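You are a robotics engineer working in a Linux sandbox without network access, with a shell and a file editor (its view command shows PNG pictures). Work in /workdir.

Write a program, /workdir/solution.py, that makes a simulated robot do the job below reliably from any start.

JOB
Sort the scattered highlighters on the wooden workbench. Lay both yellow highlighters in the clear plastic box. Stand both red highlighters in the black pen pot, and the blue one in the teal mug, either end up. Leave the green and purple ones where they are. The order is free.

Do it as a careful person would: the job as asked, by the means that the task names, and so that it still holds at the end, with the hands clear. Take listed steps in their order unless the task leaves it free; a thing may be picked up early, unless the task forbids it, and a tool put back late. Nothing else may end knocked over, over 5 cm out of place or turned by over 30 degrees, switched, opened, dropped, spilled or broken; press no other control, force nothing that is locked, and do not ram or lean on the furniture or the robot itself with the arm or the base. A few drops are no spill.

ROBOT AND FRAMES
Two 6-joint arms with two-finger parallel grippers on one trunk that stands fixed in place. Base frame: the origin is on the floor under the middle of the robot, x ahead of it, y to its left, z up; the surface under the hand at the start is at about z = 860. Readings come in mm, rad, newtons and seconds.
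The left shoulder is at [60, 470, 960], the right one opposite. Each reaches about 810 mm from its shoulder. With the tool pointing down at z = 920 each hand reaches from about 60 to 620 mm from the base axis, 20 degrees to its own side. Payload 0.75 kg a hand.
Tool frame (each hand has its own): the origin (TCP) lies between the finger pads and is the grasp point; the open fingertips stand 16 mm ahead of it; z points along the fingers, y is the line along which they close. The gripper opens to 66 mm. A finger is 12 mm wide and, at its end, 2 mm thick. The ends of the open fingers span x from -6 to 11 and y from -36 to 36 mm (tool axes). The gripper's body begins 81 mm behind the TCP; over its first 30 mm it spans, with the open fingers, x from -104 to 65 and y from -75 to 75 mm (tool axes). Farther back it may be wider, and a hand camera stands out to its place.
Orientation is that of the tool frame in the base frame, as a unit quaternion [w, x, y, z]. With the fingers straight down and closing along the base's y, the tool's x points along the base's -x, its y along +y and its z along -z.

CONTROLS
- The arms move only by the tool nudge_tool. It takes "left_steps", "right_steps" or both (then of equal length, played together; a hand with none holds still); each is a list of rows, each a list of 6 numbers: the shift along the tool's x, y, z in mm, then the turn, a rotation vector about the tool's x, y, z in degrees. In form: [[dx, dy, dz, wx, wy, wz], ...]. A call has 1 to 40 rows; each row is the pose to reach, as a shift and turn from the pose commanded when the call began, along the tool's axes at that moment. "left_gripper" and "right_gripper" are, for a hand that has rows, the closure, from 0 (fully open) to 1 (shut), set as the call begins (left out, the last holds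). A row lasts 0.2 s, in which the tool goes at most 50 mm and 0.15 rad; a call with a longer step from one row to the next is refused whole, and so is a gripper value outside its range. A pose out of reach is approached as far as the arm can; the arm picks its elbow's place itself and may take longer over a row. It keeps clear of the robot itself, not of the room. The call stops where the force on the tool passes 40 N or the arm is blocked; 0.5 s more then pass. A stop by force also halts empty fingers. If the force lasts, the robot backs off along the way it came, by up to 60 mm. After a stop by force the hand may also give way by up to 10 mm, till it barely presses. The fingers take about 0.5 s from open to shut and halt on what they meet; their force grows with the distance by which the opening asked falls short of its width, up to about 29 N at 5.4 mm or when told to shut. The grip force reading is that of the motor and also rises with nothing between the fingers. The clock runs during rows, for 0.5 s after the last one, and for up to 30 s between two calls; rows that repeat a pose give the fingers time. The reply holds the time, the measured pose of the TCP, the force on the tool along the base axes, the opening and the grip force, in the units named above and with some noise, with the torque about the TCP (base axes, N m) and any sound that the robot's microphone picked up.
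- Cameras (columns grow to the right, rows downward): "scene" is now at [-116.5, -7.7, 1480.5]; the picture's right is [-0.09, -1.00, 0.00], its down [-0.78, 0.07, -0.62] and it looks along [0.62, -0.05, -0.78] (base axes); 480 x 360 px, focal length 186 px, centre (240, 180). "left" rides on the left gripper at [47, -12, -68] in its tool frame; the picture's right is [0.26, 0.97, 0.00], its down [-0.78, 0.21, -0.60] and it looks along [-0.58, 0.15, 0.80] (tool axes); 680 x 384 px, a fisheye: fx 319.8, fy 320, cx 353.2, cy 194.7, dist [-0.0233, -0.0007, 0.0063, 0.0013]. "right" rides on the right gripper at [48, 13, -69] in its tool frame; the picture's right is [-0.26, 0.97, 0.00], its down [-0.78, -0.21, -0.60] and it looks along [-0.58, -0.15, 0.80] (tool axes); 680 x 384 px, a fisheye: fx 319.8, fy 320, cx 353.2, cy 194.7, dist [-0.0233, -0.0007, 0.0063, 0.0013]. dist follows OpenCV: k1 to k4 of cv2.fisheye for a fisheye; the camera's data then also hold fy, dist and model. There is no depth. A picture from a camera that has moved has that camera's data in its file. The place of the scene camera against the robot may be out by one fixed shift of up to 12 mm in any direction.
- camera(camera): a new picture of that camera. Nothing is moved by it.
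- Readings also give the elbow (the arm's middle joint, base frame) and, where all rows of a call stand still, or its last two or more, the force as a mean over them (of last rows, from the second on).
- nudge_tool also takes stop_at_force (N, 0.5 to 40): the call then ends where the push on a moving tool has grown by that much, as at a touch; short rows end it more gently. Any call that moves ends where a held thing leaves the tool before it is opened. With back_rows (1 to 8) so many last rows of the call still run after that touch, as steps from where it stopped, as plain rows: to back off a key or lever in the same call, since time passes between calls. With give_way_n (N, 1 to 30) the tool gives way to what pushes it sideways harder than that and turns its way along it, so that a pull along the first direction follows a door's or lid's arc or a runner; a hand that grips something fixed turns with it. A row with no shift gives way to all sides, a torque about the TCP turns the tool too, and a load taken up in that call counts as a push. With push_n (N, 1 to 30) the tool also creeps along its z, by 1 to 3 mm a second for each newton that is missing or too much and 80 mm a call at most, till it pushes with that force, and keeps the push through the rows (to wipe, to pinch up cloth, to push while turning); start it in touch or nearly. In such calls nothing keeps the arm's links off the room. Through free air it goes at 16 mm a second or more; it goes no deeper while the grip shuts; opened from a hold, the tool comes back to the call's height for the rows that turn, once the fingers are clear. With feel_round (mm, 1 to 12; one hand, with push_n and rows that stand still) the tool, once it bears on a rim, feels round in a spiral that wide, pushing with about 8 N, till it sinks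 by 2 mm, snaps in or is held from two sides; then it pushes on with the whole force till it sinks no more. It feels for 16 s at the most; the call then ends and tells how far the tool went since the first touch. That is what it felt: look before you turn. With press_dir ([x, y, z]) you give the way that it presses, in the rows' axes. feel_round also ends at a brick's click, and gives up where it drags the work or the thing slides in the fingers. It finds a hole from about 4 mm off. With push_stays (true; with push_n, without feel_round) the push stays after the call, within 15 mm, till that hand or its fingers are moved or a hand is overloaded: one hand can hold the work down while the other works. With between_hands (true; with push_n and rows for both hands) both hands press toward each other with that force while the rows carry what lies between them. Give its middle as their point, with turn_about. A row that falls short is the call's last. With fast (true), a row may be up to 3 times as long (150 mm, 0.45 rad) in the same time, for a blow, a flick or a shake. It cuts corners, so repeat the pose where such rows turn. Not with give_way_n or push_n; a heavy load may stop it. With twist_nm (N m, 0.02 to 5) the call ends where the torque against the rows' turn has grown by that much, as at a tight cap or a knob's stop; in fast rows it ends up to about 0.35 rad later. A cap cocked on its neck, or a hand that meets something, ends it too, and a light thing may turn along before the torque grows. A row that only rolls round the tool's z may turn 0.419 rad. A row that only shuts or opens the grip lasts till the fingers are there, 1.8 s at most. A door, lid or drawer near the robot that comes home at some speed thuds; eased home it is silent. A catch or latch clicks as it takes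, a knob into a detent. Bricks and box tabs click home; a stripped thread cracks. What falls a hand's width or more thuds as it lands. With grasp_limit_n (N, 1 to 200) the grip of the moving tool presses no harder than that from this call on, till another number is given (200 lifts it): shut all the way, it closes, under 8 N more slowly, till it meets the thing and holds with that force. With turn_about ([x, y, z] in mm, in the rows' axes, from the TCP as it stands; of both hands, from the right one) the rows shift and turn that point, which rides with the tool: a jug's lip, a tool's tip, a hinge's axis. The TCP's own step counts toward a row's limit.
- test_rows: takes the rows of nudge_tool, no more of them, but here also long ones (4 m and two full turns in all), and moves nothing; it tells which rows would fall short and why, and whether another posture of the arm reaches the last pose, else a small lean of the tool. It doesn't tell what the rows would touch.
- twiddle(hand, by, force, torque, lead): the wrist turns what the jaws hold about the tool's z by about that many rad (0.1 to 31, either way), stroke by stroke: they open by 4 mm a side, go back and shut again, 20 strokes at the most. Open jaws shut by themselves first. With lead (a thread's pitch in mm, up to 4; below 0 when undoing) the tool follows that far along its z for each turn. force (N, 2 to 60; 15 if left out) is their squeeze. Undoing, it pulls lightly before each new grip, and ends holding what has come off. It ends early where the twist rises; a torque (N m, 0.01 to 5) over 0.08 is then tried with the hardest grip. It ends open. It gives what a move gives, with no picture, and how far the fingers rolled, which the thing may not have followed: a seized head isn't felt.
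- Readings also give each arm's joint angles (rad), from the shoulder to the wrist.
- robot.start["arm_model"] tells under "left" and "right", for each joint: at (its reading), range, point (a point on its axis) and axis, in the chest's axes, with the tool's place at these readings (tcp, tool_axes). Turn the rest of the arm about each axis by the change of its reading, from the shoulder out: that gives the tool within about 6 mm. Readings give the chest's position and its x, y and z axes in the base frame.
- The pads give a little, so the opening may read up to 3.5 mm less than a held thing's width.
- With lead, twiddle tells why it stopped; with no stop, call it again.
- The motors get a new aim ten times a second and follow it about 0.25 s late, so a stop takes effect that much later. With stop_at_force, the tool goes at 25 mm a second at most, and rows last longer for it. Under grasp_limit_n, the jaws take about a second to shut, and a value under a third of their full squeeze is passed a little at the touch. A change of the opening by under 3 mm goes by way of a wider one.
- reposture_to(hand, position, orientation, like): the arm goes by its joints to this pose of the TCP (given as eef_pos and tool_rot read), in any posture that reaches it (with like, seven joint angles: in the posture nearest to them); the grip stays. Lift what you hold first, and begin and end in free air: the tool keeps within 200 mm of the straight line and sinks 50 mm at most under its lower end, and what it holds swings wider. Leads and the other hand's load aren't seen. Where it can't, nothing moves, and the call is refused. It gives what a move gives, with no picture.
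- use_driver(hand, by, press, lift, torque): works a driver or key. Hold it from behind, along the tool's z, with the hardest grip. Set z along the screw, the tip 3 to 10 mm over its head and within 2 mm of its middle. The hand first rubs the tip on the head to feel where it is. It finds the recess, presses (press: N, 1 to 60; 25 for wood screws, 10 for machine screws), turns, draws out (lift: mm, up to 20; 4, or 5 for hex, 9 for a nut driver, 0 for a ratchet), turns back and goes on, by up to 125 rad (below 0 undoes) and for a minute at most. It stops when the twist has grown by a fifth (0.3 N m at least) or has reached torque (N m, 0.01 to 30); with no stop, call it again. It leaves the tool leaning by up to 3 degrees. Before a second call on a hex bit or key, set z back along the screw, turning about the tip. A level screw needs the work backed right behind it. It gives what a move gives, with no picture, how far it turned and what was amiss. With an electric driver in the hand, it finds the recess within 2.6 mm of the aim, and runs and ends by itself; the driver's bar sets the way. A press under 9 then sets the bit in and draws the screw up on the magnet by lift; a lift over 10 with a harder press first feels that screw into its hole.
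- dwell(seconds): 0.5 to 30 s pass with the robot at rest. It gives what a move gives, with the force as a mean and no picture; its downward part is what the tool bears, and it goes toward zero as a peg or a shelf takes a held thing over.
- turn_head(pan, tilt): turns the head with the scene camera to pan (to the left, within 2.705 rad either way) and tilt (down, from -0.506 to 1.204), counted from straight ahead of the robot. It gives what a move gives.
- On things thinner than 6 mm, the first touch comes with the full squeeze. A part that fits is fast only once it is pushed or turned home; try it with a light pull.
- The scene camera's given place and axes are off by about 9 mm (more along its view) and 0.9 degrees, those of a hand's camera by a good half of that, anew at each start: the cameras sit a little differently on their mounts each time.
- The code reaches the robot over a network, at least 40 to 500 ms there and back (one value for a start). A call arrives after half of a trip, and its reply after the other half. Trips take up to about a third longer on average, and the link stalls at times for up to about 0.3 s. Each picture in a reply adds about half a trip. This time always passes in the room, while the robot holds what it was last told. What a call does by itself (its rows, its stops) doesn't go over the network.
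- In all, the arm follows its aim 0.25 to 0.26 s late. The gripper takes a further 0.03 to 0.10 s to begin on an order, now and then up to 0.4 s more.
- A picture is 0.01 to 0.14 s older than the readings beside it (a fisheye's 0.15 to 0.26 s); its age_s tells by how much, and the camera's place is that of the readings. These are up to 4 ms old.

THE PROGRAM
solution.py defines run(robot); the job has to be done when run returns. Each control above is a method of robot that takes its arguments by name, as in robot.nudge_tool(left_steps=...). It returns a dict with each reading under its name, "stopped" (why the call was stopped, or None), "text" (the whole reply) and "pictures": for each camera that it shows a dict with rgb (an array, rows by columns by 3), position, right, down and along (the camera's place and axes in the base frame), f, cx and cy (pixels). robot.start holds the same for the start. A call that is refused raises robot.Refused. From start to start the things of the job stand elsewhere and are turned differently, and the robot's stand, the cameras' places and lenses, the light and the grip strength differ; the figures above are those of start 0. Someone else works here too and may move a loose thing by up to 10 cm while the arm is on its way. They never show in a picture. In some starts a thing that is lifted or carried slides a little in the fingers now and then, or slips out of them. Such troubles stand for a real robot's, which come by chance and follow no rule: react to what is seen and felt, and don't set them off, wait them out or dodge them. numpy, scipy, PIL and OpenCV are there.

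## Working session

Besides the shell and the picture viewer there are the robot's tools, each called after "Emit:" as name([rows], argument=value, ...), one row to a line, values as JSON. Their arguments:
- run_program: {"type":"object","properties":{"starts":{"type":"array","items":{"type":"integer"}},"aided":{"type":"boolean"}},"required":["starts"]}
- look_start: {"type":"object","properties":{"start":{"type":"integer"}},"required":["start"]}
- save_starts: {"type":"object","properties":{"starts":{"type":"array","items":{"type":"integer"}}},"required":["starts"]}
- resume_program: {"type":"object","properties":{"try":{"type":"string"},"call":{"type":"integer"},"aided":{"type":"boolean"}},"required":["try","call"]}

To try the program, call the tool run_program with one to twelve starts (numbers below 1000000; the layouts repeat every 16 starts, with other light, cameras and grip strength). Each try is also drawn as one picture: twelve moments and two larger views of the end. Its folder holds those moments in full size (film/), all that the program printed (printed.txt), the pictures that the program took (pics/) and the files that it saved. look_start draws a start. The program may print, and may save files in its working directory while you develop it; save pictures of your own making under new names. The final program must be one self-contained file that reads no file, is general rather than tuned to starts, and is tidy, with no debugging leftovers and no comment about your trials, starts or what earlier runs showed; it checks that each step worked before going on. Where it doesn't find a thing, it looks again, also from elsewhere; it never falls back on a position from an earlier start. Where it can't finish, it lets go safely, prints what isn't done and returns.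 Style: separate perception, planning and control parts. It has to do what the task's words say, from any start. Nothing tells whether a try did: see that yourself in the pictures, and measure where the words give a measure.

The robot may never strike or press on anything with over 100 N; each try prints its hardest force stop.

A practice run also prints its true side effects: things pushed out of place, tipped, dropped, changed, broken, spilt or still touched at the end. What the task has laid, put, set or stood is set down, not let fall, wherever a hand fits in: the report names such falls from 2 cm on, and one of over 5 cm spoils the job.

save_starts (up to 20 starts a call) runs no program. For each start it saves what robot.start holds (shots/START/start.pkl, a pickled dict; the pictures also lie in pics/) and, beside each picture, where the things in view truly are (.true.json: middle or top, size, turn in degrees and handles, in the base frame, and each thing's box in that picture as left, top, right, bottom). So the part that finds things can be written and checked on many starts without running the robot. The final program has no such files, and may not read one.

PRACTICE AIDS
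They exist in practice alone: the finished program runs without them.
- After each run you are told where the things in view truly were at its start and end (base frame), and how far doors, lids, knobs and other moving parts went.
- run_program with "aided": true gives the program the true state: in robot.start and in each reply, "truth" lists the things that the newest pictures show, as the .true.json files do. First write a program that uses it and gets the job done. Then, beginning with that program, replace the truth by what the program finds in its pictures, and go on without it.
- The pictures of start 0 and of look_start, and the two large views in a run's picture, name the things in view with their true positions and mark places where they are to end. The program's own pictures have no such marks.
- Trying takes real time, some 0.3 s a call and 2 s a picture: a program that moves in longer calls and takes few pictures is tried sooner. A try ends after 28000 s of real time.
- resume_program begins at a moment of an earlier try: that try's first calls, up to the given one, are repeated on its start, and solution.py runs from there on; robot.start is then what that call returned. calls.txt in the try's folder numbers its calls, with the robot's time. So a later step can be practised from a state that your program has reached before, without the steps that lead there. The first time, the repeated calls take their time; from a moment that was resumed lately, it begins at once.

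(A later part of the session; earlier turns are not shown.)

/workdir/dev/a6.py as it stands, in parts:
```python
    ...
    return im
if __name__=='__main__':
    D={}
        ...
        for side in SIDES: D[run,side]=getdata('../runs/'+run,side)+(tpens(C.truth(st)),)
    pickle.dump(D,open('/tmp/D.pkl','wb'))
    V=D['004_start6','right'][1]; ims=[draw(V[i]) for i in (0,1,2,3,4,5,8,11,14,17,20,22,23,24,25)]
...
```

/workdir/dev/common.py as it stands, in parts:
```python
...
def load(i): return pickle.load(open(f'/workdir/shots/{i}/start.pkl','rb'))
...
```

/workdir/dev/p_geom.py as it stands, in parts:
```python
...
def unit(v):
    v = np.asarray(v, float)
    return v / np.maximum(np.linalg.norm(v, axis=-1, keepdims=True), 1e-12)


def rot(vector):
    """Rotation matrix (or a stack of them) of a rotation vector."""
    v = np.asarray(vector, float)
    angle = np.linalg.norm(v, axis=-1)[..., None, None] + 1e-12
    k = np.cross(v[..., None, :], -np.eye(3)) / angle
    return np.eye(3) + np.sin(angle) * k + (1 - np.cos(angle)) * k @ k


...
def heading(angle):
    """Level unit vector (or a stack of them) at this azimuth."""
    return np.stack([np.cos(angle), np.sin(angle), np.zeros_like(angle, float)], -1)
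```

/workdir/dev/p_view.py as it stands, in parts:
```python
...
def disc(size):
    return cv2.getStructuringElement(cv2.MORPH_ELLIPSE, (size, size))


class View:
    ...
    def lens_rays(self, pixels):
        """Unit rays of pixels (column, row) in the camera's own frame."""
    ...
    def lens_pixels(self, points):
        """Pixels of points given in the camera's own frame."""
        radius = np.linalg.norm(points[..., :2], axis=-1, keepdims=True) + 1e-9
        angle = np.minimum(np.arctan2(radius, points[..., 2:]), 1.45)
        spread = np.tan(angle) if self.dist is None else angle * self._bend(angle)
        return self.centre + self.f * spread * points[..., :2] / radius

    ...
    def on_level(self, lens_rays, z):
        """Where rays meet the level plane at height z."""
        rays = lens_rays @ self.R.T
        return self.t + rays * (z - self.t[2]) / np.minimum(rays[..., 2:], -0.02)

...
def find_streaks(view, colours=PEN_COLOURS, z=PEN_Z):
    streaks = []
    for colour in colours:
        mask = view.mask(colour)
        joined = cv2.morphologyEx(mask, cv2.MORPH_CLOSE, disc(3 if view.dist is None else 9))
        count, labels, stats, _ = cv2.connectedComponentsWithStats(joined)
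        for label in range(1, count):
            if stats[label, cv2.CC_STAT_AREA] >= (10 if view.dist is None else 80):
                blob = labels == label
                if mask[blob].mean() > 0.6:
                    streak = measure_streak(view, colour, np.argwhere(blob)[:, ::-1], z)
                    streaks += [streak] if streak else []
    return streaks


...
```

View /tmp/a.png

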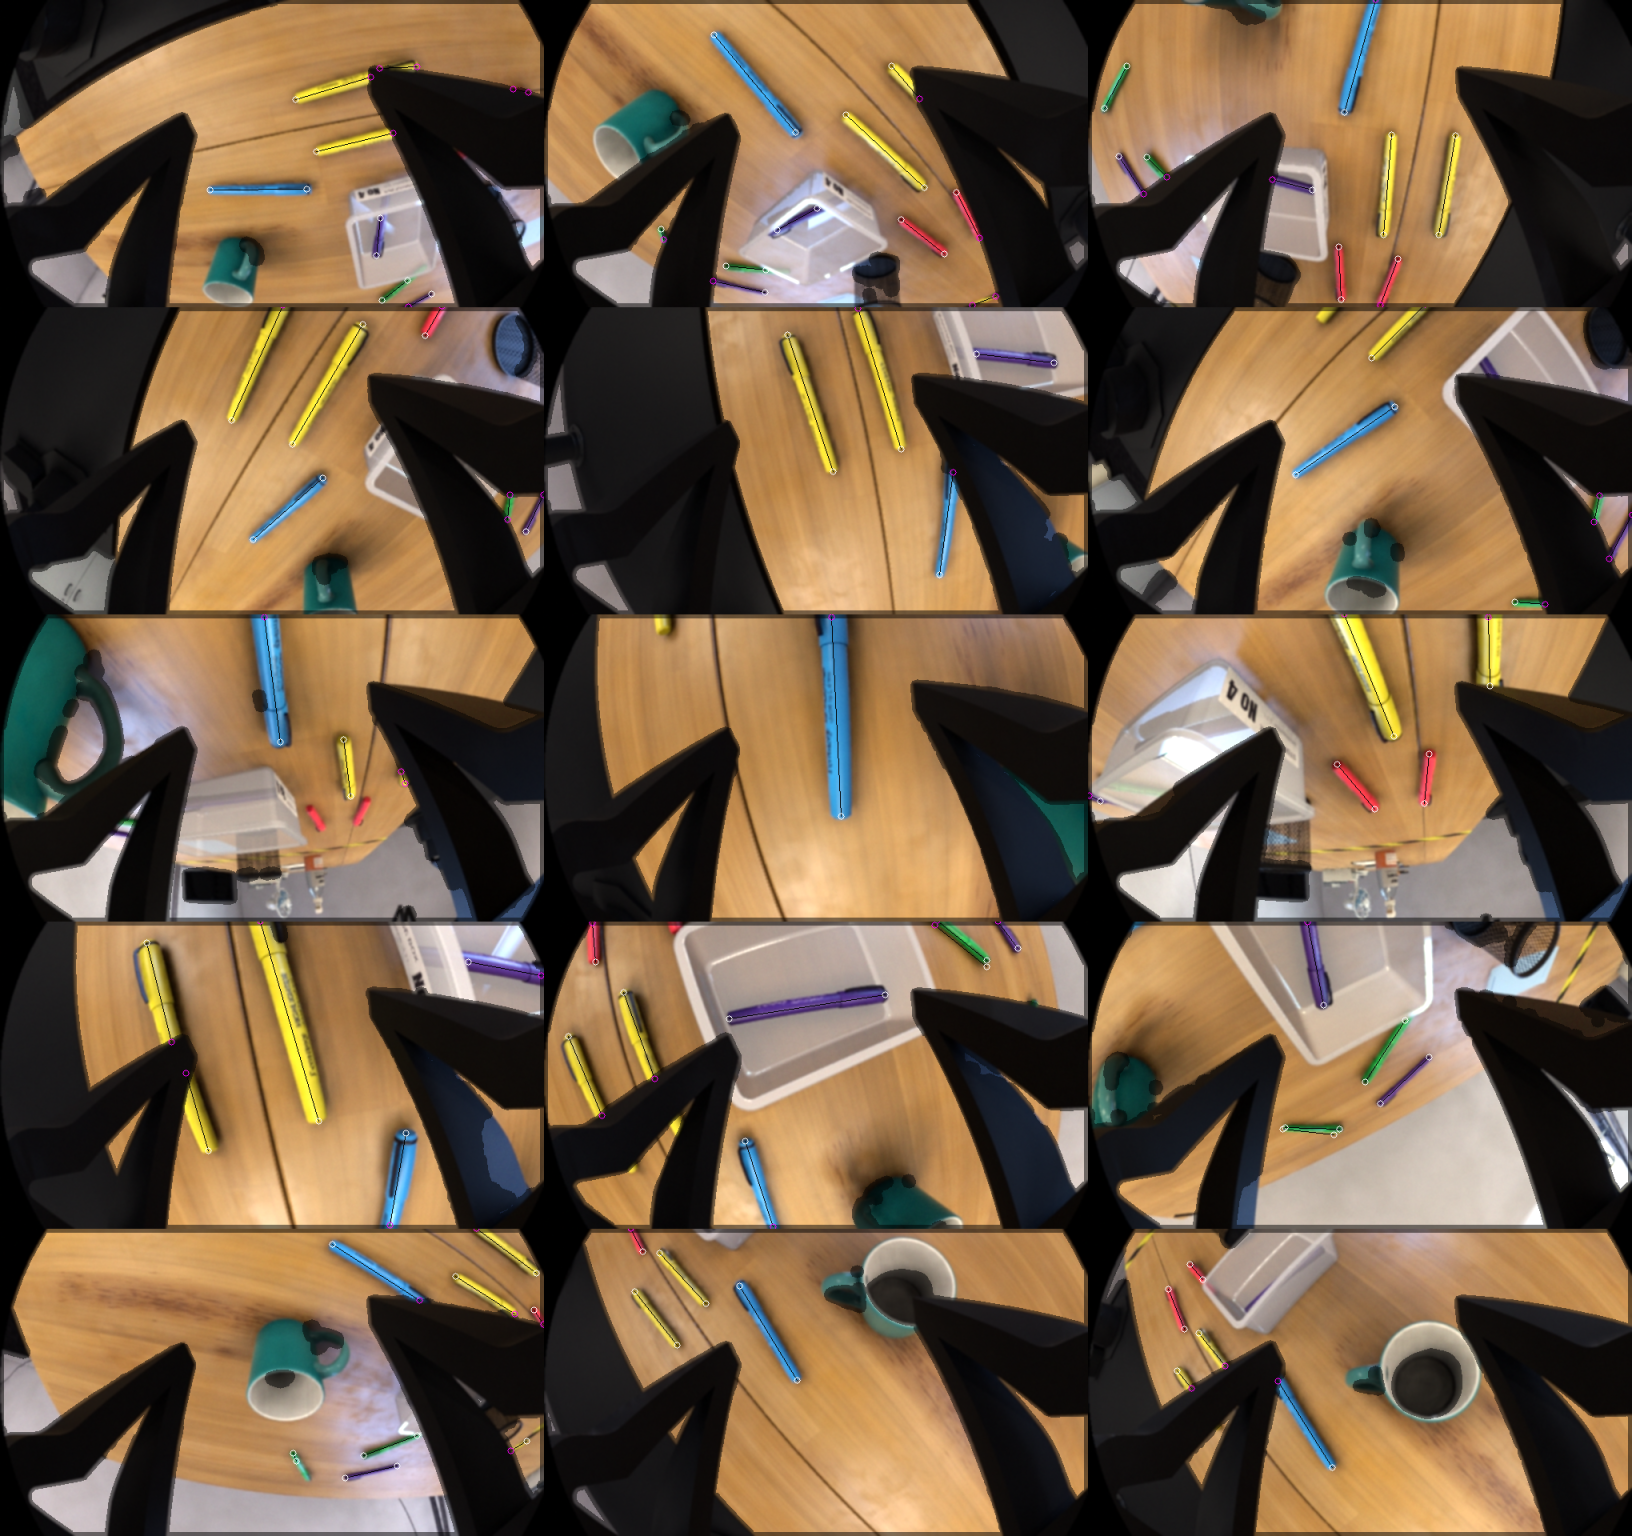

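```bash
cd /workdir/dev; python3 - <<'EOF'
s=open('p_view.py').read()
s=s.replace("""        joined = cv2.morphologyEx(mask, cv2.MORPH_CLOSE, disc(3 if view.dist is None else 9))
""","""        if view.dist is not None:
            mask = cv2.morphologyEx(mask, cv2.MORPH_OPEN, disc(3))
        joined = cv2.morphologyEx(mask, cv2.MORPH_CLOSE, disc(3 if view.dist is None else 9))
""")
open('p_view.py','w').write(s)
EOF
python3 a6.py; cat > a7.py <<'EOF'
from a6 import *
D=pickle.load(open('/tmp/D.pkl','rb'))
BL={'off':6,'mr':3,'mt':3,'flex':4,'br':3,'bt':3,'wrot':3,'lash':6,'len':3,'L':1,'hrot':3,'ext':9,'ec':12}
SG={'off':5,'mr':.5,'mt':8,'flex':1,'br':3,'bt':15,'wrot':5,'lash':1,'len':10,'L':3,'hrot':5,'ext':50,'ec':2}
def fkb(k,Q,ln=np.zeros(3)):
    R=np.tile(np.eye(3),(len(Q),1,1)); t=np.zeros((len(Q),3)); A=[]
    for i in range(6):
        Ri=rot(k.ax[i]*(Q[:,i:i+1]-k.q0[i])); t=t+(R@(k.pt[i]-Ri@k.pt[i])[...,None])[...,0]; R=R@Ri
        if i==1: t=t+R@unit(k.pt[2]-k.pt[1])*ln[0]
        if i==3: t=t+R@unit(k.pt[4]-k.pt[3])*ln[1]
    return R@k.p0+t,R@k.R0
class P:
    def __init__(s,k,V):
        s.k=k; s.V=V; s.Q=np.array([v.q for v in V]); s.G=np.array([v.g for v in V]); s.SG=np.array([v.sg for v in V])
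        s.Rc=np.array([v.Rm.T@v.given_R for v in V]); s.tc=np.array([v.Rm.T@(v.given_t-v.pm) for v in V])
    def poses(s,x):
        Q=s.Q+np.radians(x['off']+np.r_[0,x['flex'],0]*s.G+x['lash']*s.SG+x['ec'][:6]*np.sin(s.Q)+x['ec'][6:]*np.cos(s.Q))
        p,R=fkb(s.k,Q,x['len']); Rb=rot(np.radians(x['br'])); p=s.k.pt[1]+(p-s.k.pt[1])@Rb.T+x['bt']; R=rot(np.radians(x['wrot']))@Rb@R@rot(np.radians(x['hrot']))
        return R@rot(np.radians(x['mr']))@s.Rc, p+(R@(s.tc+x['mt'])[...,None])[...,0], p, R
def res(R,t,ray,pen,free,L):
    d=(R@ray[...,None])[...,0]; u=heading(pen[:,2]); c=np.c_[pen[:,:2],np.full(len(pen),867.3)]
    hit=t+d*((867-t[:,2])/np.minimum(d[:,2],-.05))[:,None]; s=((hit-c)*u).sum(1)
    s=np.where(free,np.sign(s)*(72.25+L),np.clip(s,-73,73))
    return (unit(c+s[:,None]*u-t)-d)*320
EXT={'green':[(700,20,-0.9),(800,-130,0.6)],'purple':[(820,40,-1.2)]}
def assoc(Pb,pens,x,thr):
    R,t=Pb.poses(x)[:2]; O=[]
    for i,v in enumerate(Pb.V):
        v.R,v.t=R[i],t[i]
        for s in v.S:
            best=None
            for j,(c,p) in enumerate(pens):
                if c==s.colour:
                    e=np.linalg.norm(res(R[[i,i]],t[[i,i]],s.rays,np.array([p,p]),s.free,0),axis=1); e=np.sort(e); e=(e[0]+min(e[1],thr*1.5))/2
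                    if best is None or e<best[0]: best=(e,j)
            if best and best[0]<thr:
                for m in range(2): O.append((i,best[1],s.rays[m],s.free[m]))
    return [np.array(a) for a in zip(*O)]
def zero(): return {b:np.zeros(n) for b,n in BL.items()}
def fit(Pb,pens,use,O,init):
    def un(v):
        x=zero(); i=0
        for b in use: x[b]=v[i:i+BL[b]]; i+=BL[b]
        return x
    PP=np.array([p for c,p in pens]); sg=np.concatenate([np.full(BL[b],SG[b]) for b in use])
    def f(v):
        x=un(v); R,t=Pb.poses(x)[:2]; Q=PP.copy()
        if len(Q)>5: Q[5:]+=x['ext'].reshape(3,3)*[1,1,.01]
        return np.r_[res(R[O[0]],t[O[0]],O[2],Q[O[1]],O[3],x['L'][0]).ravel(),v/sg]
    r=least_squares(f,np.concatenate([init[b] for b in use]),loss='cauchy',f_scale=2,max_nfev=40)
    return un(r.x),np.linalg.norm(r.fun[:3*len(O[0])].reshape(-1,3),axis=1)
if __name__=='__main__':
  OUT={}
  for key,(k,V,pens) in D.items():
    Pb=P(k,V); x=zero()
    if key[0].endswith('5') and key[1]=='right': x['off']=np.array([-1.83, 1.01, -1.21, 9.8, -1.89, 0.92]); x['bt']=np.array([-14.,-8,0])
    for thr in (45,25,12,8):
        O=assoc(Pb,pens,x,thr); x,e=fit(Pb,pens,['off','mr','mt','bt','br'],O,x)
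    # far pens
    assoc(Pb,pens,x,8); F={'g0':[],'g1':[],'p':[]}
    for v in V:
        for s in v.S:
            X=v.on_level(s.rays,867); c=X.mean(0); d=X[1]-X[0]
            if s.colour in('green','purple') and s.free.all() and 130<np.linalg.norm(d)<160 and c[0]>660:
                a=np.arctan(d[1]/d[0]); F['p' if s.colour=='purple' else 'g0' if a<0 else 'g1'].append([c[0],c[1],a])
    if all(F.values()): pens=pens+[(c,np.median(F[n],0)) for c,n in (('green','g0'),('green','g1'),('purple','p'))]
    O=assoc(Pb,pens,x,8); print(key,len(O[0]),[p.round(1).tolist() for c,p in pens[5:]])
    OUT[key]=(Pb,pens,O,x)
    for use in (['off'],['off','bt'],['off','bt','br'],['off','bt','flex'],['off','bt','br','flex','len'],['off','bt','br','flex','lash'],['off','bt','br','flex','ec']):
        y,e=fit(Pb,pens,use+['mr','mt','L','ext'],O,x); print('  med %.2f m80 %.2f'%(np.median(e),np.percentile(e,80)),' '.join(b+str(y[b].round(1).tolist()) for b in use+['mr','mt','L'] if b!='ec').replace(', ',' '))
  pickle.dump(OUT,open('/tmp/OUT.pkl','wb'))
EOF
time python3 a7.py
```

```text
('003_start5', 'left') 328 [[739.7, 45.5, -0.7], [880.2, -127.5, 0.5], [873.5, 76.0, -0.9]]
  med 1.22 m80 2.21 off[-0.6 -0.7 0.8 1.5 -0.3 -2.9] mr[-0.0 -0.8 0.0] mt[11.0 2.0 -9.2] L[-0.7]
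  med 1.25 m80 2.19 off[-0.4 -0.8 0.5 1.6 0.0 -2.8] bt[1.1 1.2 -3.9] mr[0.0 -0.8 0.0] mt[10.8 1.9 -10.4] L[-0.6]
  med 1.25 m80 2.18 off[-0.3 0.2 0.4 1.5 -0.1 -2.8] bt[0.5 2.0 -4.8] br[-0.8 -0.6 0.1] mr[-0.0 -0.6 0.0] mt[9.9 1.7 -10.9] L[-0.7]
  med 1.24 m80 2.16 off[-0.4 -1.0 1.6 1.6 -0.2 -2.8] bt[1.3 0.9 -2.8] flex[0.0 -0.2 -0.0 0.5] mr[0.0 -0.8 0.0] mt[10.6 2.0 -9.7] L[-0.7]
  med 1.23 m80 2.17 off[-0.3 0.3 1.1 1.6 -0.1 -2.8] bt[-0.4 3.1 -4.7] br[-0.8 -0.7 0.1] flex[0.0 -0.2 0.2 0.4] len[1.5 0.6 0.0] mr[-0.0 -0.6 0.0] mt[9.6 1.7 -10.0] L[-0.7]
  med 1.20 m80 2.20 off[-0.3 0.0 1.2 1.5 -0.2 -2.8] bt[0.7 1.8 -3.7] br[-0.8 -0.5 0.1] flex[0.0 -0.2 0.2 0.3] lash[-0.0 0.0 0.0 -0.0 -0.0 -0.0] mr[-0.0 -0.6 0.0] mt[9.9 1.9 -10.2] L[-0.7]
  med 1.17 m80 2.06 off[-0.8 0.3 1.3 1.1 0.2 -2.7] bt[1.1 1.2 -5.5] br[-0.9 -0.9 0.3] flex[0.0 -0.3 -0.0 0.8] mr[-0.0 -0.5 0.0] mt[9.0 1.6 -8.1] L[-0.6]
('003_start5', 'right') 192 []
  med 1.93 m80 3.34 off[-2.9 -0.8 0.1 10.0 -0.8 -1.5] mr[-0.8 -1.1 0.0] mt[6.4 -2.7 1.6] L[-0.7]
  med 1.42 m80 2.42 off[-3.2 0.2 -0.1 10.1 -2.4 -1.8] bt[-9.9 -9.7 8.0] mr[0.1 -0.3 -0.0] mt[0.5 2.4 -0.4] L[-0.1]
  med 1.40 m80 2.43 off[-2.4 0.3 -0.1 10.1 -2.5 -1.8] bt[-11.1 -9.4 5.7] br[-0.0 -0.6 -0.8] mr[0.0 -0.3 -0.0] mt[0.4 2.1 -0.7] L[-0.1]
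  med 1.38 m80 2.44 off[-3.2 -0.2 0.8 10.0 -2.5 -1.8] bt[-9.6 -9.5 8.3] flex[0.0 -0.2 0.1 0.6] mr[0.1 -0.3 -0.0] mt[0.4 2.6 0.3] L[-0.1]
  med 1.37 m80 2.49 off[-2.4 -0.1 0.8 10.1 -2.5 -1.8] bt[-10.6 -8.9 6.0] br[-0.1 -0.5 -0.8] flex[0.0 -0.2 -0.0 0.5] len[-0.7 0.2 0.0] mr[0.1 -0.3 -0.0] mt[0.5 2.3 -0.5] L[-0.1]
  med 1.34 m80 2.37 off[-2.4 0.0 -0.0 10.1 -2.6 -1.8] bt[-10.7 -9.2 7.1] br[-0.1 -0.5 -0.8] flex[0.0 0.0 -0.0 0.4] lash[-0.0 -0.0 -0.0 0.0 -0.0 -0.0] mr[0.0 -0.3 -0.0] mt[0.5 2.1 0.3] L[-0.1]
  med 1.28 m80 2.39 off[-2.9 -0.6 1.6 11.2 -2.9 -1.5] bt[-10.4 -10.5 7.0] br[-0.6 -0.2 -1.0] flex[0.0 -0.4 -0.0 0.6] mr[-0.1 -0.5 -0.0] mt[1.5 2.0 0.1] L[-0.2]
('004_start1', 'left') 244 [[735.8, 49.4, -0.7], [874.9, -119.4, 0.6], [866.6, 77.6, -0.9]]
  med 1.80 m80 3.62 off[2.0 0.6 -0.4 -5.9 -0.2 0.5] mr[-0.1 -0.7 -0.0] mt[-3.5 6.2 4.0] L[0.0]
  med 1.44 m80 2.46 off[1.4 -0.1 -0.1 -6.0 0.4 0.2] bt[-0.1 -8.6 -7.2] mr[-0.1 -0.5 -0.0] mt[-3.6 6.2 -1.4] L[-0.2]
  med 1.34 m80 2.34 off[1.1 0.1 0.0 -5.8 0.4 0.2] bt[0.3 -8.6 -7.6] br[0.0 -0.6 -0.4] mr[-0.0 -0.4 -0.0] mt[-3.9 6.3 -1.1] L[-0.2]
  med 1.38 m80 2.34 off[1.4 -0.4 -1.1 -6.0 0.4 0.2] bt[0.6 -9.6 -9.7] flex[0.0 0.3 -0.4 -1.0] mr[-0.1 -0.5 -0.0] mt[-3.5 6.2 -3.5] L[-0.2]
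  med 1.29 m80 2.30 off[1.0 0.1 -0.6 -5.9 0.2 0.2] bt[1.8 -10.7 -5.0] br[-0.0 -0.4 -0.4] flex[-0.0 0.2 -0.0 -0.5] len[-2.9 -1.1 -0.0] mr[-0.1 -0.4 -0.0] mt[-3.7 6.2 -1.8] L[-0.5]
  med 1.35 m80 2.29 off[1.1 0.5 -0.8 -5.9 0.3 0.2] bt[-0.1 -8.6 -7.4] br[-0.2 -0.7 -0.4] flex[-0.0 0.2 -0.0 -0.3] lash[-0.0 -0.0 0.0 0.0 -0.0 0.0] mr[-0.1 -0.4 -0.0] mt[-3.9 6.2 -1.4] L[-0.2]
  med 1.33 m80 2.28 off[0.1 -0.1 0.5 -5.9 0.2 0.2] bt[1.0 -9.7 -8.0] br[-0.1 -0.8 -0.0] flex[0.1 -0.0 -0.2 -0.7] mr[-0.0 -0.5 -0.0] mt[-3.6 6.3 -1.7] L[-0.3]
('004_start1', 'right') 164 []
  med 1.75 m80 2.72 off[0.4 0.9 -1.6 -1.6 2.3 4.7] mr[-0.1 -0.1 0.0] mt[-4.1 2.1 4.5] L[-0.0]
  med 1.77 m80 2.79 off[0.3 0.8 -0.9 -1.6 2.0 4.5] bt[1.3 2.4 3.6] mr[-0.1 -0.2 0.0] mt[-4.0 1.7 4.9] L[-0.1]
  med 1.63 m80 2.76 off[0.2 0.0 -0.8 -1.5 2.1 4.6] bt[1.8 2.5 2.4] br[-0.6 0.1 0.1] mr[-0.1 -0.2 0.0] mt[-4.0 1.8 5.0] L[-0.1]
  med 1.71 m80 2.78 off[0.3 1.3 -1.1 -1.5 1.9 4.5] bt[1.2 1.8 7.3] flex[-0.0 0.1 0.6 0.5] mr[-0.1 -0.1 0.0] mt[-4.2 1.7 7.2] L[-0.1]
  med 1.58 m80 2.66 off[0.2 -0.1 -0.4 -1.4 2.1 4.5] bt[1.3 2.2 3.5] br[-0.5 0.0 0.1] flex[0.0 -0.0 0.2 0.4] len[-0.3 1.6 -0.0] mr[-0.1 -0.2 0.0] mt[-4.1 1.8 6.1] L[-0.1]
  med 1.61 m80 2.63 off[0.2 0.3 -0.3 -1.4 2.1 4.6] bt[1.6 2.2 3.4] br[-0.5 0.0 0.1] flex[-0.0 -0.2 0.2 0.5] lash[0.0 0.0 -0.0 0.0 -0.0 -0.0] mr[-0.1 -0.2 0.0] mt[-4.1 1.7 6.0] L[-0.1]
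  med 1.65 m80 2.75 off[0.7 -0.2 -0.3 -1.4 2.0 4.5] bt[2.1 3.0 4.0] br[-0.3 0.0 0.2] flex[-0.1 -0.0 0.1 0.9] mr[-0.1 -0.1 0.0] mt[-4.5 1.7 6.9] L[-0.0]
('004_start5', 'left') 252 [[735.7, 49.0, -0.7], [875.2, -119.1, 0.6], [865.9, 78.0, -0.9]]
  med 1.55 m80 2.39 off[-0.7 -0.3 0.2 1.6 0.3 -2.9] mr[-0.1 -0.8 0.0] mt[10.3 1.3 -8.6] L[-0.6]
  med 1.45 m80 2.22 off[-0.8 -0.7 -0.0 1.7 0.7 -2.8] bt[0.4 -1.0 -7.7] mr[-0.0 -0.7 0.0] mt[9.9 1.5 -10.9] L[-0.7]
  med 1.41 m80 2.30 off[-0.6 0.2 -0.2 1.6 0.6 -2.8] bt[-0.7 -0.3 -8.4] br[-0.8 -0.5 0.2] mr[-0.0 -0.6 0.0] mt[9.7 1.5 -11.0] L[-0.7]
  med 1.42 m80 2.24 off[-0.7 -1.0 0.1 1.6 0.8 -2.8] bt[0.6 -1.4 -10.4] flex[0.0 -0.0 -0.6 -0.4] mr[-0.0 -0.7 0.0] mt[9.9 1.5 -12.9] L[-0.7]
  med 1.38 m80 2.22 off[-0.5 -0.2 -0.2 1.5 0.5 -2.8] bt[1.4 -2.4 -7.4] br[-0.7 -0.1 0.2] flex[0.0 0.0 -0.2 -0.5] len[-2.6 -1.5 -0.0] mr[-0.0 -0.7 0.0] mt[9.9 1.3 -12.2] L[-0.8]
  med 1.41 m80 2.31 off[-0.5 -0.1 -0.4 1.5 0.7 -2.8] bt[-0.3 -0.7 -9.8] br[-0.7 -0.3 0.2] flex[0.0 0.1 -0.1 -0.4] lash[0.0 0.0 -0.0 -0.0 0.0 0.0] mr[-0.0 -0.7 0.0] mt[9.8 1.5 -12.2] L[-0.7]
  med 1.40 m80 2.24 off[-0.6 -0.4 1.0 2.1 0.2 -2.8] bt[0.4 -1.7 -10.3] br[-0.7 -0.4 0.2] flex[0.2 -0.1 -0.2 -0.7] mr[-0.0 -0.7 0.0] mt[9.9 1.6 -12.7] L[-0.8]
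('004_start5', 'right') 242 [[736.1, 51.8, -0.7], [877.3, -116.2, 0.6], [872.6, 81.9, -0.9]]
  med 2.13 m80 3.49 off[-3.3 -2.1 2.5 10.2 -2.6 -2.2] mr[0.1 -0.4 -0.0] mt[0.7 2.4 -1.6] L[-1.0]
  med 1.51 m80 2.65 off[-3.3 -0.3 0.2 10.2 -2.6 -1.9] bt[-8.6 -9.7 5.0] mr[0.1 -0.3 -0.0] mt[0.9 3.0 0.6] L[-0.4]
  med 1.50 m80 2.60 off[-2.4 -0.0 0.1 10.2 -2.6 -1.9] bt[-9.4 -9.9 4.3] br[0.1 -0.3 -0.8] mr[0.0 -0.3 -0.0] mt[0.8 2.9 0.3] L[-0.4]
  med 1.49 m80 2.64 off[-3.2 -0.8 0.0 10.2 -2.5 -1.9] bt[-8.1 -9.3 2.7] flex[0.0 0.1 -0.2 -0.4] mr[0.1 -0.3 -0.0] mt[0.9 3.0 -0.6] L[-0.4]
  med 1.50 m80 2.67 off[-2.4 -0.6 0.0 10.2 -2.5 -1.9] bt[-8.9 -9.5 3.2] br[0.0 -0.2 -0.8] flex[0.0 0.1 -0.0 -0.3] len[-0.3 0.5 0.0] mr[0.1 -0.3 -0.0] mt[0.7 3.0 -0.3] L[-0.4]
  med 1.50 m80 2.70 off[-2.4 -0.4 -0.3 10.2 -2.5 -1.9] bt[-8.8 -9.5 3.0] br[0.0 -0.2 -0.8] flex[0.0 0.1 -0.1 -0.4] lash[0.0 -0.0 -0.0 0.0 -0.0 0.0] mr[0.1 -0.3 -0.0] mt[0.7 3.0 -0.4] L[-0.4]
  med 1.53 m80 2.60 off[-2.8 -1.8 1.8 10.0 -2.7 -1.9] bt[-7.7 -7.9 -0.0] br[-0.0 -0.4 -1.0] flex[0.3 -0.3 0.5 0.2] mr[0.0 -0.3 -0.0] mt[0.9 2.9 -2.7] L[-0.4]
('004_start6', 'left') 230 [[734.8, -0.4, -0.7], [872.2, -168.1, 0.6], [864.7, 28.6, -0.9]]
  med 1.56 m80 2.65 off[-0.8 0.3 -0.3 0.8 1.6 -3.5] mr[-0.5 0.4 -0.0] mt[0.3 1.0 0.1] L[-0.3]
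  med 1.35 m80 2.17 off[-0.5 -0.6 -0.0 1.1 2.2 -3.2] bt[5.8 -1.0 -10.6] mr[-0.5 0.4 0.0] mt[0.1 0.9 -2.7] L[-0.5]
  med 1.31 m80 2.21 off[-0.4 0.1 -0.1 1.0 2.2 -3.2] bt[5.3 -0.7 -10.8] br[-0.6 -0.5 0.1] mr[-0.5 0.4 0.0] mt[0.0 1.0 -2.8] L[-0.6]
  med 1.39 m80 2.19 off[-0.5 -0.7 0.0 1.0 2.3 -3.2] bt[5.8 -1.2 -12.1] flex[0.0 -0.0 -0.4 -0.3] mr[-0.5 0.4 0.0] mt[0.1 0.9 -4.0] L[-0.5]
  med 1.36 m80 2.19 off[-0.4 0.4 -0.4 1.0 2.2 -3.2] bt[5.2 -0.9 -10.4] br[-0.7 -0.5 0.1] flex[-0.0 0.1 -0.1 -0.3] len[-0.7 0.2 -0.0] mr[-0.5 0.4 0.0] mt[0.1 0.9 -3.3] L[-0.6]
  med 1.29 m80 2.18 off[-0.4 0.6 -0.4 1.0 2.2 -3.2] bt[4.9 -0.4 -10.9] br[-0.7 -0.5 0.1] flex[-0.0 0.0 -0.2 -0.3] lash[-0.0 0.0 0.0 0.0 0.0 -0.0] mr[-0.5 0.4 0.0] mt[0.1 0.9 -3.4] L[-0.6]
  med 1.36 m80 2.12 off[-0.9 -1.2 0.3 1.2 1.5 -3.2] bt[4.3 0.1 -10.4] br[-0.6 -0.6 0.3] flex[0.2 -0.2 -0.0 0.4] mr[-0.5 0.4 0.0] mt[0.1 1.0 -3.7] L[-0.6]
('004_start6', 'right') 238 [[741.9, -5.1, -0.6], [872.0, -166.8, 0.6], [868.8, 28.9, -0.9]]
  med 2.07 m80 3.36 off[0.9 0.1 0.2 -2.2 -0.9 0.2] mr[0.7 -0.1 -0.0] mt[-10.0 0.9 6.9] L[-0.3]
  med 1.80 m80 3.39 off[0.5 0.5 0.3 -2.3 -1.0 -0.2] bt[-2.6 3.6 4.0] mr[0.8 -0.0 -0.0] mt[-10.2 0.6 7.0] L[-0.5]
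  med 1.65 m80 3.16 off[0.4 0.4 0.2 -2.1 -0.9 0.0] bt[-2.5 3.6 1.1] br[-0.6 -0.8 0.2] mr[0.6 0.0 -0.0] mt[-10.2 0.4 5.9] L[-0.5]
  med 1.82 m80 3.25 off[0.6 0.0 -2.3 -2.4 -1.1 -0.1] bt[-2.3 4.0 1.2] flex[0.1 0.8 -0.8 -1.8] mr[0.7 -0.0 -0.0] mt[-9.9 0.6 3.7] L[-0.4]
  med 1.61 m80 3.25 off[0.5 0.4 -0.5 -2.2 -0.9 0.1] bt[-3.1 3.0 -0.8] br[-0.7 -0.8 0.2] flex[-0.0 0.2 -0.6 -0.7] len[1.1 0.7 -0.0] mr[0.6 -0.0 -0.0] mt[-10.1 0.5 4.3] L[-0.4]
  med 1.56 m80 3.24 off[0.5 0.6 -0.8 -2.2 -0.9 0.1] bt[-2.7 3.4 -0.1] br[-0.6 -0.8 0.2] flex[-0.0 0.3 -0.6 -0.7] lash[-0.0 -0.0 -0.0 -0.0 -0.0 -0.0] mr[0.6 -0.0 -0.0] mt[-10.0 0.5 4.0] L[-0.4]
  med 1.60 m80 3.09 off[0.2 0.9 -0.9 -2.5 -0.9 0.1] bt[-1.9 3.6 0.2] br[-0.6 -1.0 0.1] flex[-0.1 0.5 -0.2 -0.1] mr[0.6 -0.0 -0.0] mt[-10.2 0.5 5.0] L[-0.4]
('004_start10', 'left') 254 [[734.5, 48.4, -0.7], [869.6, -115.5, 0.6], [863.4, 78.1, -0.9]]
  med 1.80 m80 2.86 off[0.4 -0.6 0.7 -0.0 -1.6 -1.9] mr[-0.1 -0.5 0.1] mt[7.1 2.2 8.7] L[-0.2]
  med 1.48 m80 2.25 off[-0.3 -0.5 -0.2 -0.1 -1.1 -2.0] bt[-6.6 -3.2 -7.4] mr[-0.0 -0.2 0.0] mt[6.2 2.3 4.6] L[-0.3]
  med 1.46 m80 2.25 off[-0.2 -0.2 -0.3 -0.2 -1.1 -2.1] bt[-7.0 -2.9 -7.3] br[-0.3 -0.0 0.1] mr[-0.0 -0.2 0.0] mt[6.2 2.3 4.6] L[-0.3]
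  med 1.47 m80 2.26 off[-0.3 -0.4 -0.6 -0.1 -1.0 -2.0] bt[-6.8 -3.2 -8.4] flex[-0.0 0.1 -0.3 -0.4] mr[-0.0 -0.3 0.0] mt[6.3 2.3 3.5] L[-0.3]
  med 1.43 m80 2.18 off[-0.2 -0.2 -0.6 -0.3 -1.2 -2.0] bt[-5.7 -4.5 -6.8] br[-0.4 0.1 0.1] flex[0.0 0.1 -0.2 -0.7] len[-1.9 -1.1 0.0] mr[-0.1 -0.3 0.0] mt[6.3 2.1 3.2] L[-0.4]
  med 1.41 m80 2.22 off[-0.2 -0.2 -0.8 -0.2 -1.1 -2.1] bt[-7.2 -2.9 -8.6] br[-0.2 0.0 0.1] flex[-0.0 0.1 -0.3 -0.6] lash[0.0 0.0 0.0 -0.0 0.0 0.0] mr[-0.0 -0.2 -0.0] mt[6.3 2.2 3.3] L[-0.3]
  med 1.43 m80 2.11 off[-0.7 -1.0 -0.2 0.5 -1.5 -2.0] bt[-7.8 -2.5 -7.5] br[-0.4 -0.1 0.3] flex[0.1 -0.0 -0.0 -0.6] mr[-0.1 -0.2 0.0] mt[6.1 2.3 4.2] L[-0.3]
('004_start10', 'right') 140 []
  med 2.01 m80 3.15 off[2.2 0.9 -0.6 -5.5 -0.2 0.2] mr[0.3 -0.2 -0.0] mt[4.7 -1.3 -7.2] L[-0.4]
  med 1.73 m80 2.81 off[1.8 1.3 -0.2 -5.6 -0.6 -0.1] bt[-2.2 4.0 7.9] mr[0.3 -0.3 0.0] mt[4.9 -1.4 -6.4] L[-0.4]
  med 1.55 m80 2.67 off[1.3 -0.3 0.2 -5.4 -0.5 0.0] bt[-1.7 4.7 2.0] br[-1.1 -0.1 0.5] mr[0.4 -0.2 0.0] mt[5.0 -1.0 -6.6] L[-0.4]
  med 1.70 m80 2.74 off[1.8 1.9 -1.0 -5.6 -0.7 -0.1] bt[-2.7 3.6 10.7] flex[-0.1 0.2 0.4 0.1] mr[0.3 -0.3 0.0] mt[4.9 -1.3 -4.9] L[-0.4]
  med 1.60 m80 2.56 off[1.3 -0.8 1.1 -5.3 -0.6 -0.1] bt[-2.3 4.2 4.1] br[-1.3 -0.1 0.5] flex[0.0 -0.2 0.1 0.8] len[-0.5 2.4 0.0] mr[0.4 -0.2 0.0] mt[4.9 -1.1 -4.6] L[-0.4]
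  med 1.60 m80 2.58 off[1.3 0.4 0.6 -5.3 -0.7 -0.0] bt[-2.5 4.2 5.4] br[-1.0 -0.3 0.5] flex[-0.1 -0.1 0.5 0.9] lash[-0.0 -0.0 0.0 -0.0 0.0 -0.1] mr[0.4 -0.2 0.0] mt[5.0 -1.1 -4.0] L[-0.5]
  med 1.53 m80 2.48 off[1.8 -0.2 1.4 -4.8 -0.8 0.0] bt[-1.5 4.8 4.1] br[-1.1 -0.3 0.6] flex[-0.1 -0.2 0.1 1.7] mr[0.3 -0.3 0.0] mt[5.1 -1.3 -5.2] L[-0.5]
real	0m17.564s
user	0m30.672s
sys	0m1.196s
```

```bash
cd /workdir/dev; cat > a8.py <<'EOF'
from a7 import *
OUT=pickle.load(open('/tmp/OUT.pkl','rb'))
for key,(Pb,pens,O,x) in OUT.items():
    if key[0][:3]=='003': continue
    lag=np.array([v.q-v.qc for v in Pb.V])*1000; dq=np.diff(Pb.Q,axis=0); lag=lag[1:]
    print(key,'mount sd',Pb.tc.std(0).round(2),Pb.tc.mean(0).round(1),' '.join('j%d +%.0f±%.0f -%.0f±%.0f |'%(j+1,lag[dq[:,j]>.03,j].mean(),lag[dq[:,j]>.03,j].std(),lag[dq[:,j]<-.03,j].mean(),lag[dq[:,j]<-.03,j].std()) for j in range(6)))
st,L=pickle.load(open('../runs/004_start1/log.pkl','rb'))
prev=None
for l in L:
    T=l[4].get('truth')
    if l[1]!='pic': last=l
    if T:
        T=T['things'] if isinstance(T,dict) else T
        m=[t['centre'] for t in T if t['name']=='mug']
        if m and m!=prev: print(last[4]['time_s'],l[0],l[2].round(),m); prev=m
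        elif m and m[0][0]<520: print('  ',last[4]['time_s'],l[0],l[2].round())
# fingertips
def tips(V):
    g=np.percentile(np.array([v.rgb[...,0] for v in V[:7]]),75,axis=0).astype(np.float32); g=cv2.resize(g,None,fx=4,fy=4,interpolation=cv2.INTER_CUBIC)
    n,l=cv2.connectedComponents((g<105).astype(np.uint8)); out=[]
    v=V[0]; Rc=v.Rm.T@v.given_R; tc=v.Rm.T@(v.given_t-v.pm)
    for sy in (-1,1):
        c=v.lens_pixels((np.array([5,sy*33,16])-tc)@Rc); P=np.argwhere(l>0)[:,::-1]/4-0.375; P=P[np.linalg.norm(P-c,axis=1)<55]
        up=c-v.lens_pixels((np.array([5,sy*36,0])-tc)@Rc); up=unit(unit(up)+[0,-1]); out.append(P[np.argsort(P@up)[-3:]].mean(0))
    return np.array(out)
rows=[]
for key,(Pb,pens,O,x) in OUT.items():
    y,e=fit(Pb,pens,['off','bt','br','mr','mt','L','ext'],O,x); uv=tips(Pb.V); v=Pb.V[0]
    Rc=rot(np.radians(y['mr']))@Pb.Rc.mean(0); tc=Pb.tc.mean(0)+y['mt']; d=v.lens_rays(uv)@Rc.T
    X=tc+d*((16-tc[2])/d[:,2:]); k=66/(X[1,1]-X[0,1]); print(key,uv.ravel(),'at z16',X[:,:2].ravel(),'at w66',(tc+(X-tc)*k).mean(0),'skew',(X[1,0]-X[0,0]).round(1))
EOF
python3 a8.py
```

```text
('004_start1', 'left') mount sd [0.2 0.3 0.1] [ 47.9 -12.6 -70.3] j1 +0±3 -4±2 | j2 +7±5 -36±10 | j3 +3±7 -12±9 | j4 +-6±4 -1±2 | j5 +-4±6 -5±3 | j6 +-5±3 -6±2 |
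('004_start1', 'right') mount sd [0.4 0.2 0.2] [ 47.8  12.6 -69.5] j1 +-3±1 -2±3 | j2 +5±4 -38±8 | j3 +0±6 -14±6 | j4 +-5±4 -4±3 | j5 +-3±3 -5±5 | j6 +-6±3 -5±3 |
('004_start5', 'left') mount sd [0.2 0.3 0.2] [ 46.7 -12.3 -68.5] j1 +-1±1 -1±3 | j2 +2±5 -37±5 | j3 +2±5 -11±14 | j4 +-4±4 -0±3 | j5 +-2±8 -5±5 | j6 +-4±4 -3±5 |
('004_start5', 'right') mount sd [0.3 0.4 0.3] [ 48.   12.6 -69.5] j1 +-1±2 -5±2 | j2 +6±4 -37±7 | j3 +-0±9 -13±7 | j4 +-6±4 --1±2 | j5 +-3±5 -5±6 | j6 +-4±5 -6±3 |
('004_start6', 'left') mount sd [0.4 0.5 0.2] [ 47.9 -12.7 -70.3] j1 +-3±2 -2±2 | j2 +6±5 -42±7 | j3 +-3±8 -12±6 | j4 +-7±3 -1±3 | j5 +-3±6 -7±5 | j6 +-3±5 -3±3 |
('004_start6', 'right') mount sd [0.4 0.4 0.2] [ 47.9  12.7 -69.4] j1 +-3±1 -4±2 | j2 +4±5 -35±5 | j3 +-1±7 -13±5 | j4 +-6±4 -2±3 | j5 +-1±3 -7±6 | j6 +-2±4 -4±3 |
('004_start10', 'left') mount sd [0.4 0.3 0.5] [ 47.8 -12.6 -70.1] j1 +-2±0 -3±1 | j2 +4±4 -37±4 | j3 +1±7 -12±5 | j4 +-7±4 -1±3 | j5 +-2±5 -5±4 | j6 +-4±4 -6±4 |
('004_start10', 'right') mount sd [0.3 0.3 0.2] [ 47.8  12.6 -69.5] j1 +-3±1 -2±2 | j2 +2±5 -38±3 | j3 +-2±3 -19±8 | j4 +-7±4 -3±3 | j5 +-6±6 -4±4 | j6 +-2±3 -4±3 |
1.8 left [ 250.  330. 1100.] [[514.0, -232.0, 907.0]]
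   3.8 right [ 250. -330. 1100.]
   3.8 left [ 250.  330. 1100.]
   6.5 right [ 260. -130. 1080.]
   6.5 right [ 260. -130. 1080.]
   9.4 right [ 330. -200. 1060.]
   9.4 right [ 330. -200. 1060.]
   12.0 right [ 400. -200. 1060.]
   12.0 right [ 400. -200. 1060.]
   18.3 right [ 330.  -60. 1060.]
   18.3 right [ 330.  -60. 1060.]
   20.9 right [ 330. -100. 1060.]
   20.9 right [ 330. -100. 1060.]
   24.0 right [ 420. -150. 1070.]
   24.0 right [ 420. -150. 1070.]
   27.5 right [ 420. -100. 1070.]
   27.5 right [ 420. -100. 1070.]
30.4 right [ 420. -226. 1007.] [[587.0, -282.0, 907.0]]
('003_start5', 'left') [249.9 119.6 438.6 163.6] at z16 [  7.7 -33.3   7.5  34.2] at w66 [ 8.7  0.2 13.9] skew -0.2
('003_start5', 'right') [239.1 163.1 448.3 113. ] at z16 [  7.8 -34.4   7.7  33.5] at w66 [ 8.9 -0.1 13.6] skew -0.1
('004_start1', 'left') [231.5  92.3 446.4 144.1] at z16 [  7.7 -34.    7.1  34.2] at w66 [ 8.6 -0.1 13.2] skew -0.6
('004_start1', 'right') [232.6 158.4 453.5 103.1] at z16 [  8.3 -32.9   8.6  33.7] at w66 [ 8.7  0.5 15.3] skew 0.3
('004_start5', 'left') [250.3 120.  439.  163.7] at z16 [  7.5 -33.7   7.4  34. ] at w66 [ 8.6 -0.1 13.7] skew -0.1
('004_start5', 'right') [239.4 163.1 448.2 112.9] at z16 [  8.6 -33.1   8.5  33.9] at w66 [ 9.2  0.6 14.6] skew -0.0
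('004_start6', 'left') [245.3 111.5 452.9 160.1] at z16 [  6.9 -34.    6.6  34.7] at w66 [ 8.4 -0.1 12.4] skew -0.3
('004_start6', 'right') [229.2 142.7 462.2  86.1] at z16 [  7.8 -33.5   7.8  34.2] at w66 [ 8.5  0.7 14. ] skew -0.1
('004_start10', 'left') [235.3 134.3 449.3 183.5] at z16 [  7.4 -33.8   7.1  34.2] at w66 [ 8.7 -0.1 13.5] skew -0.4
('004_start10', 'right') [262.4 159.6 458.6 113.4] at z16 [  8.1 -32.9   8.5  34.4] at w66 [ 9.2  1.  14.3] skew 0.4
```

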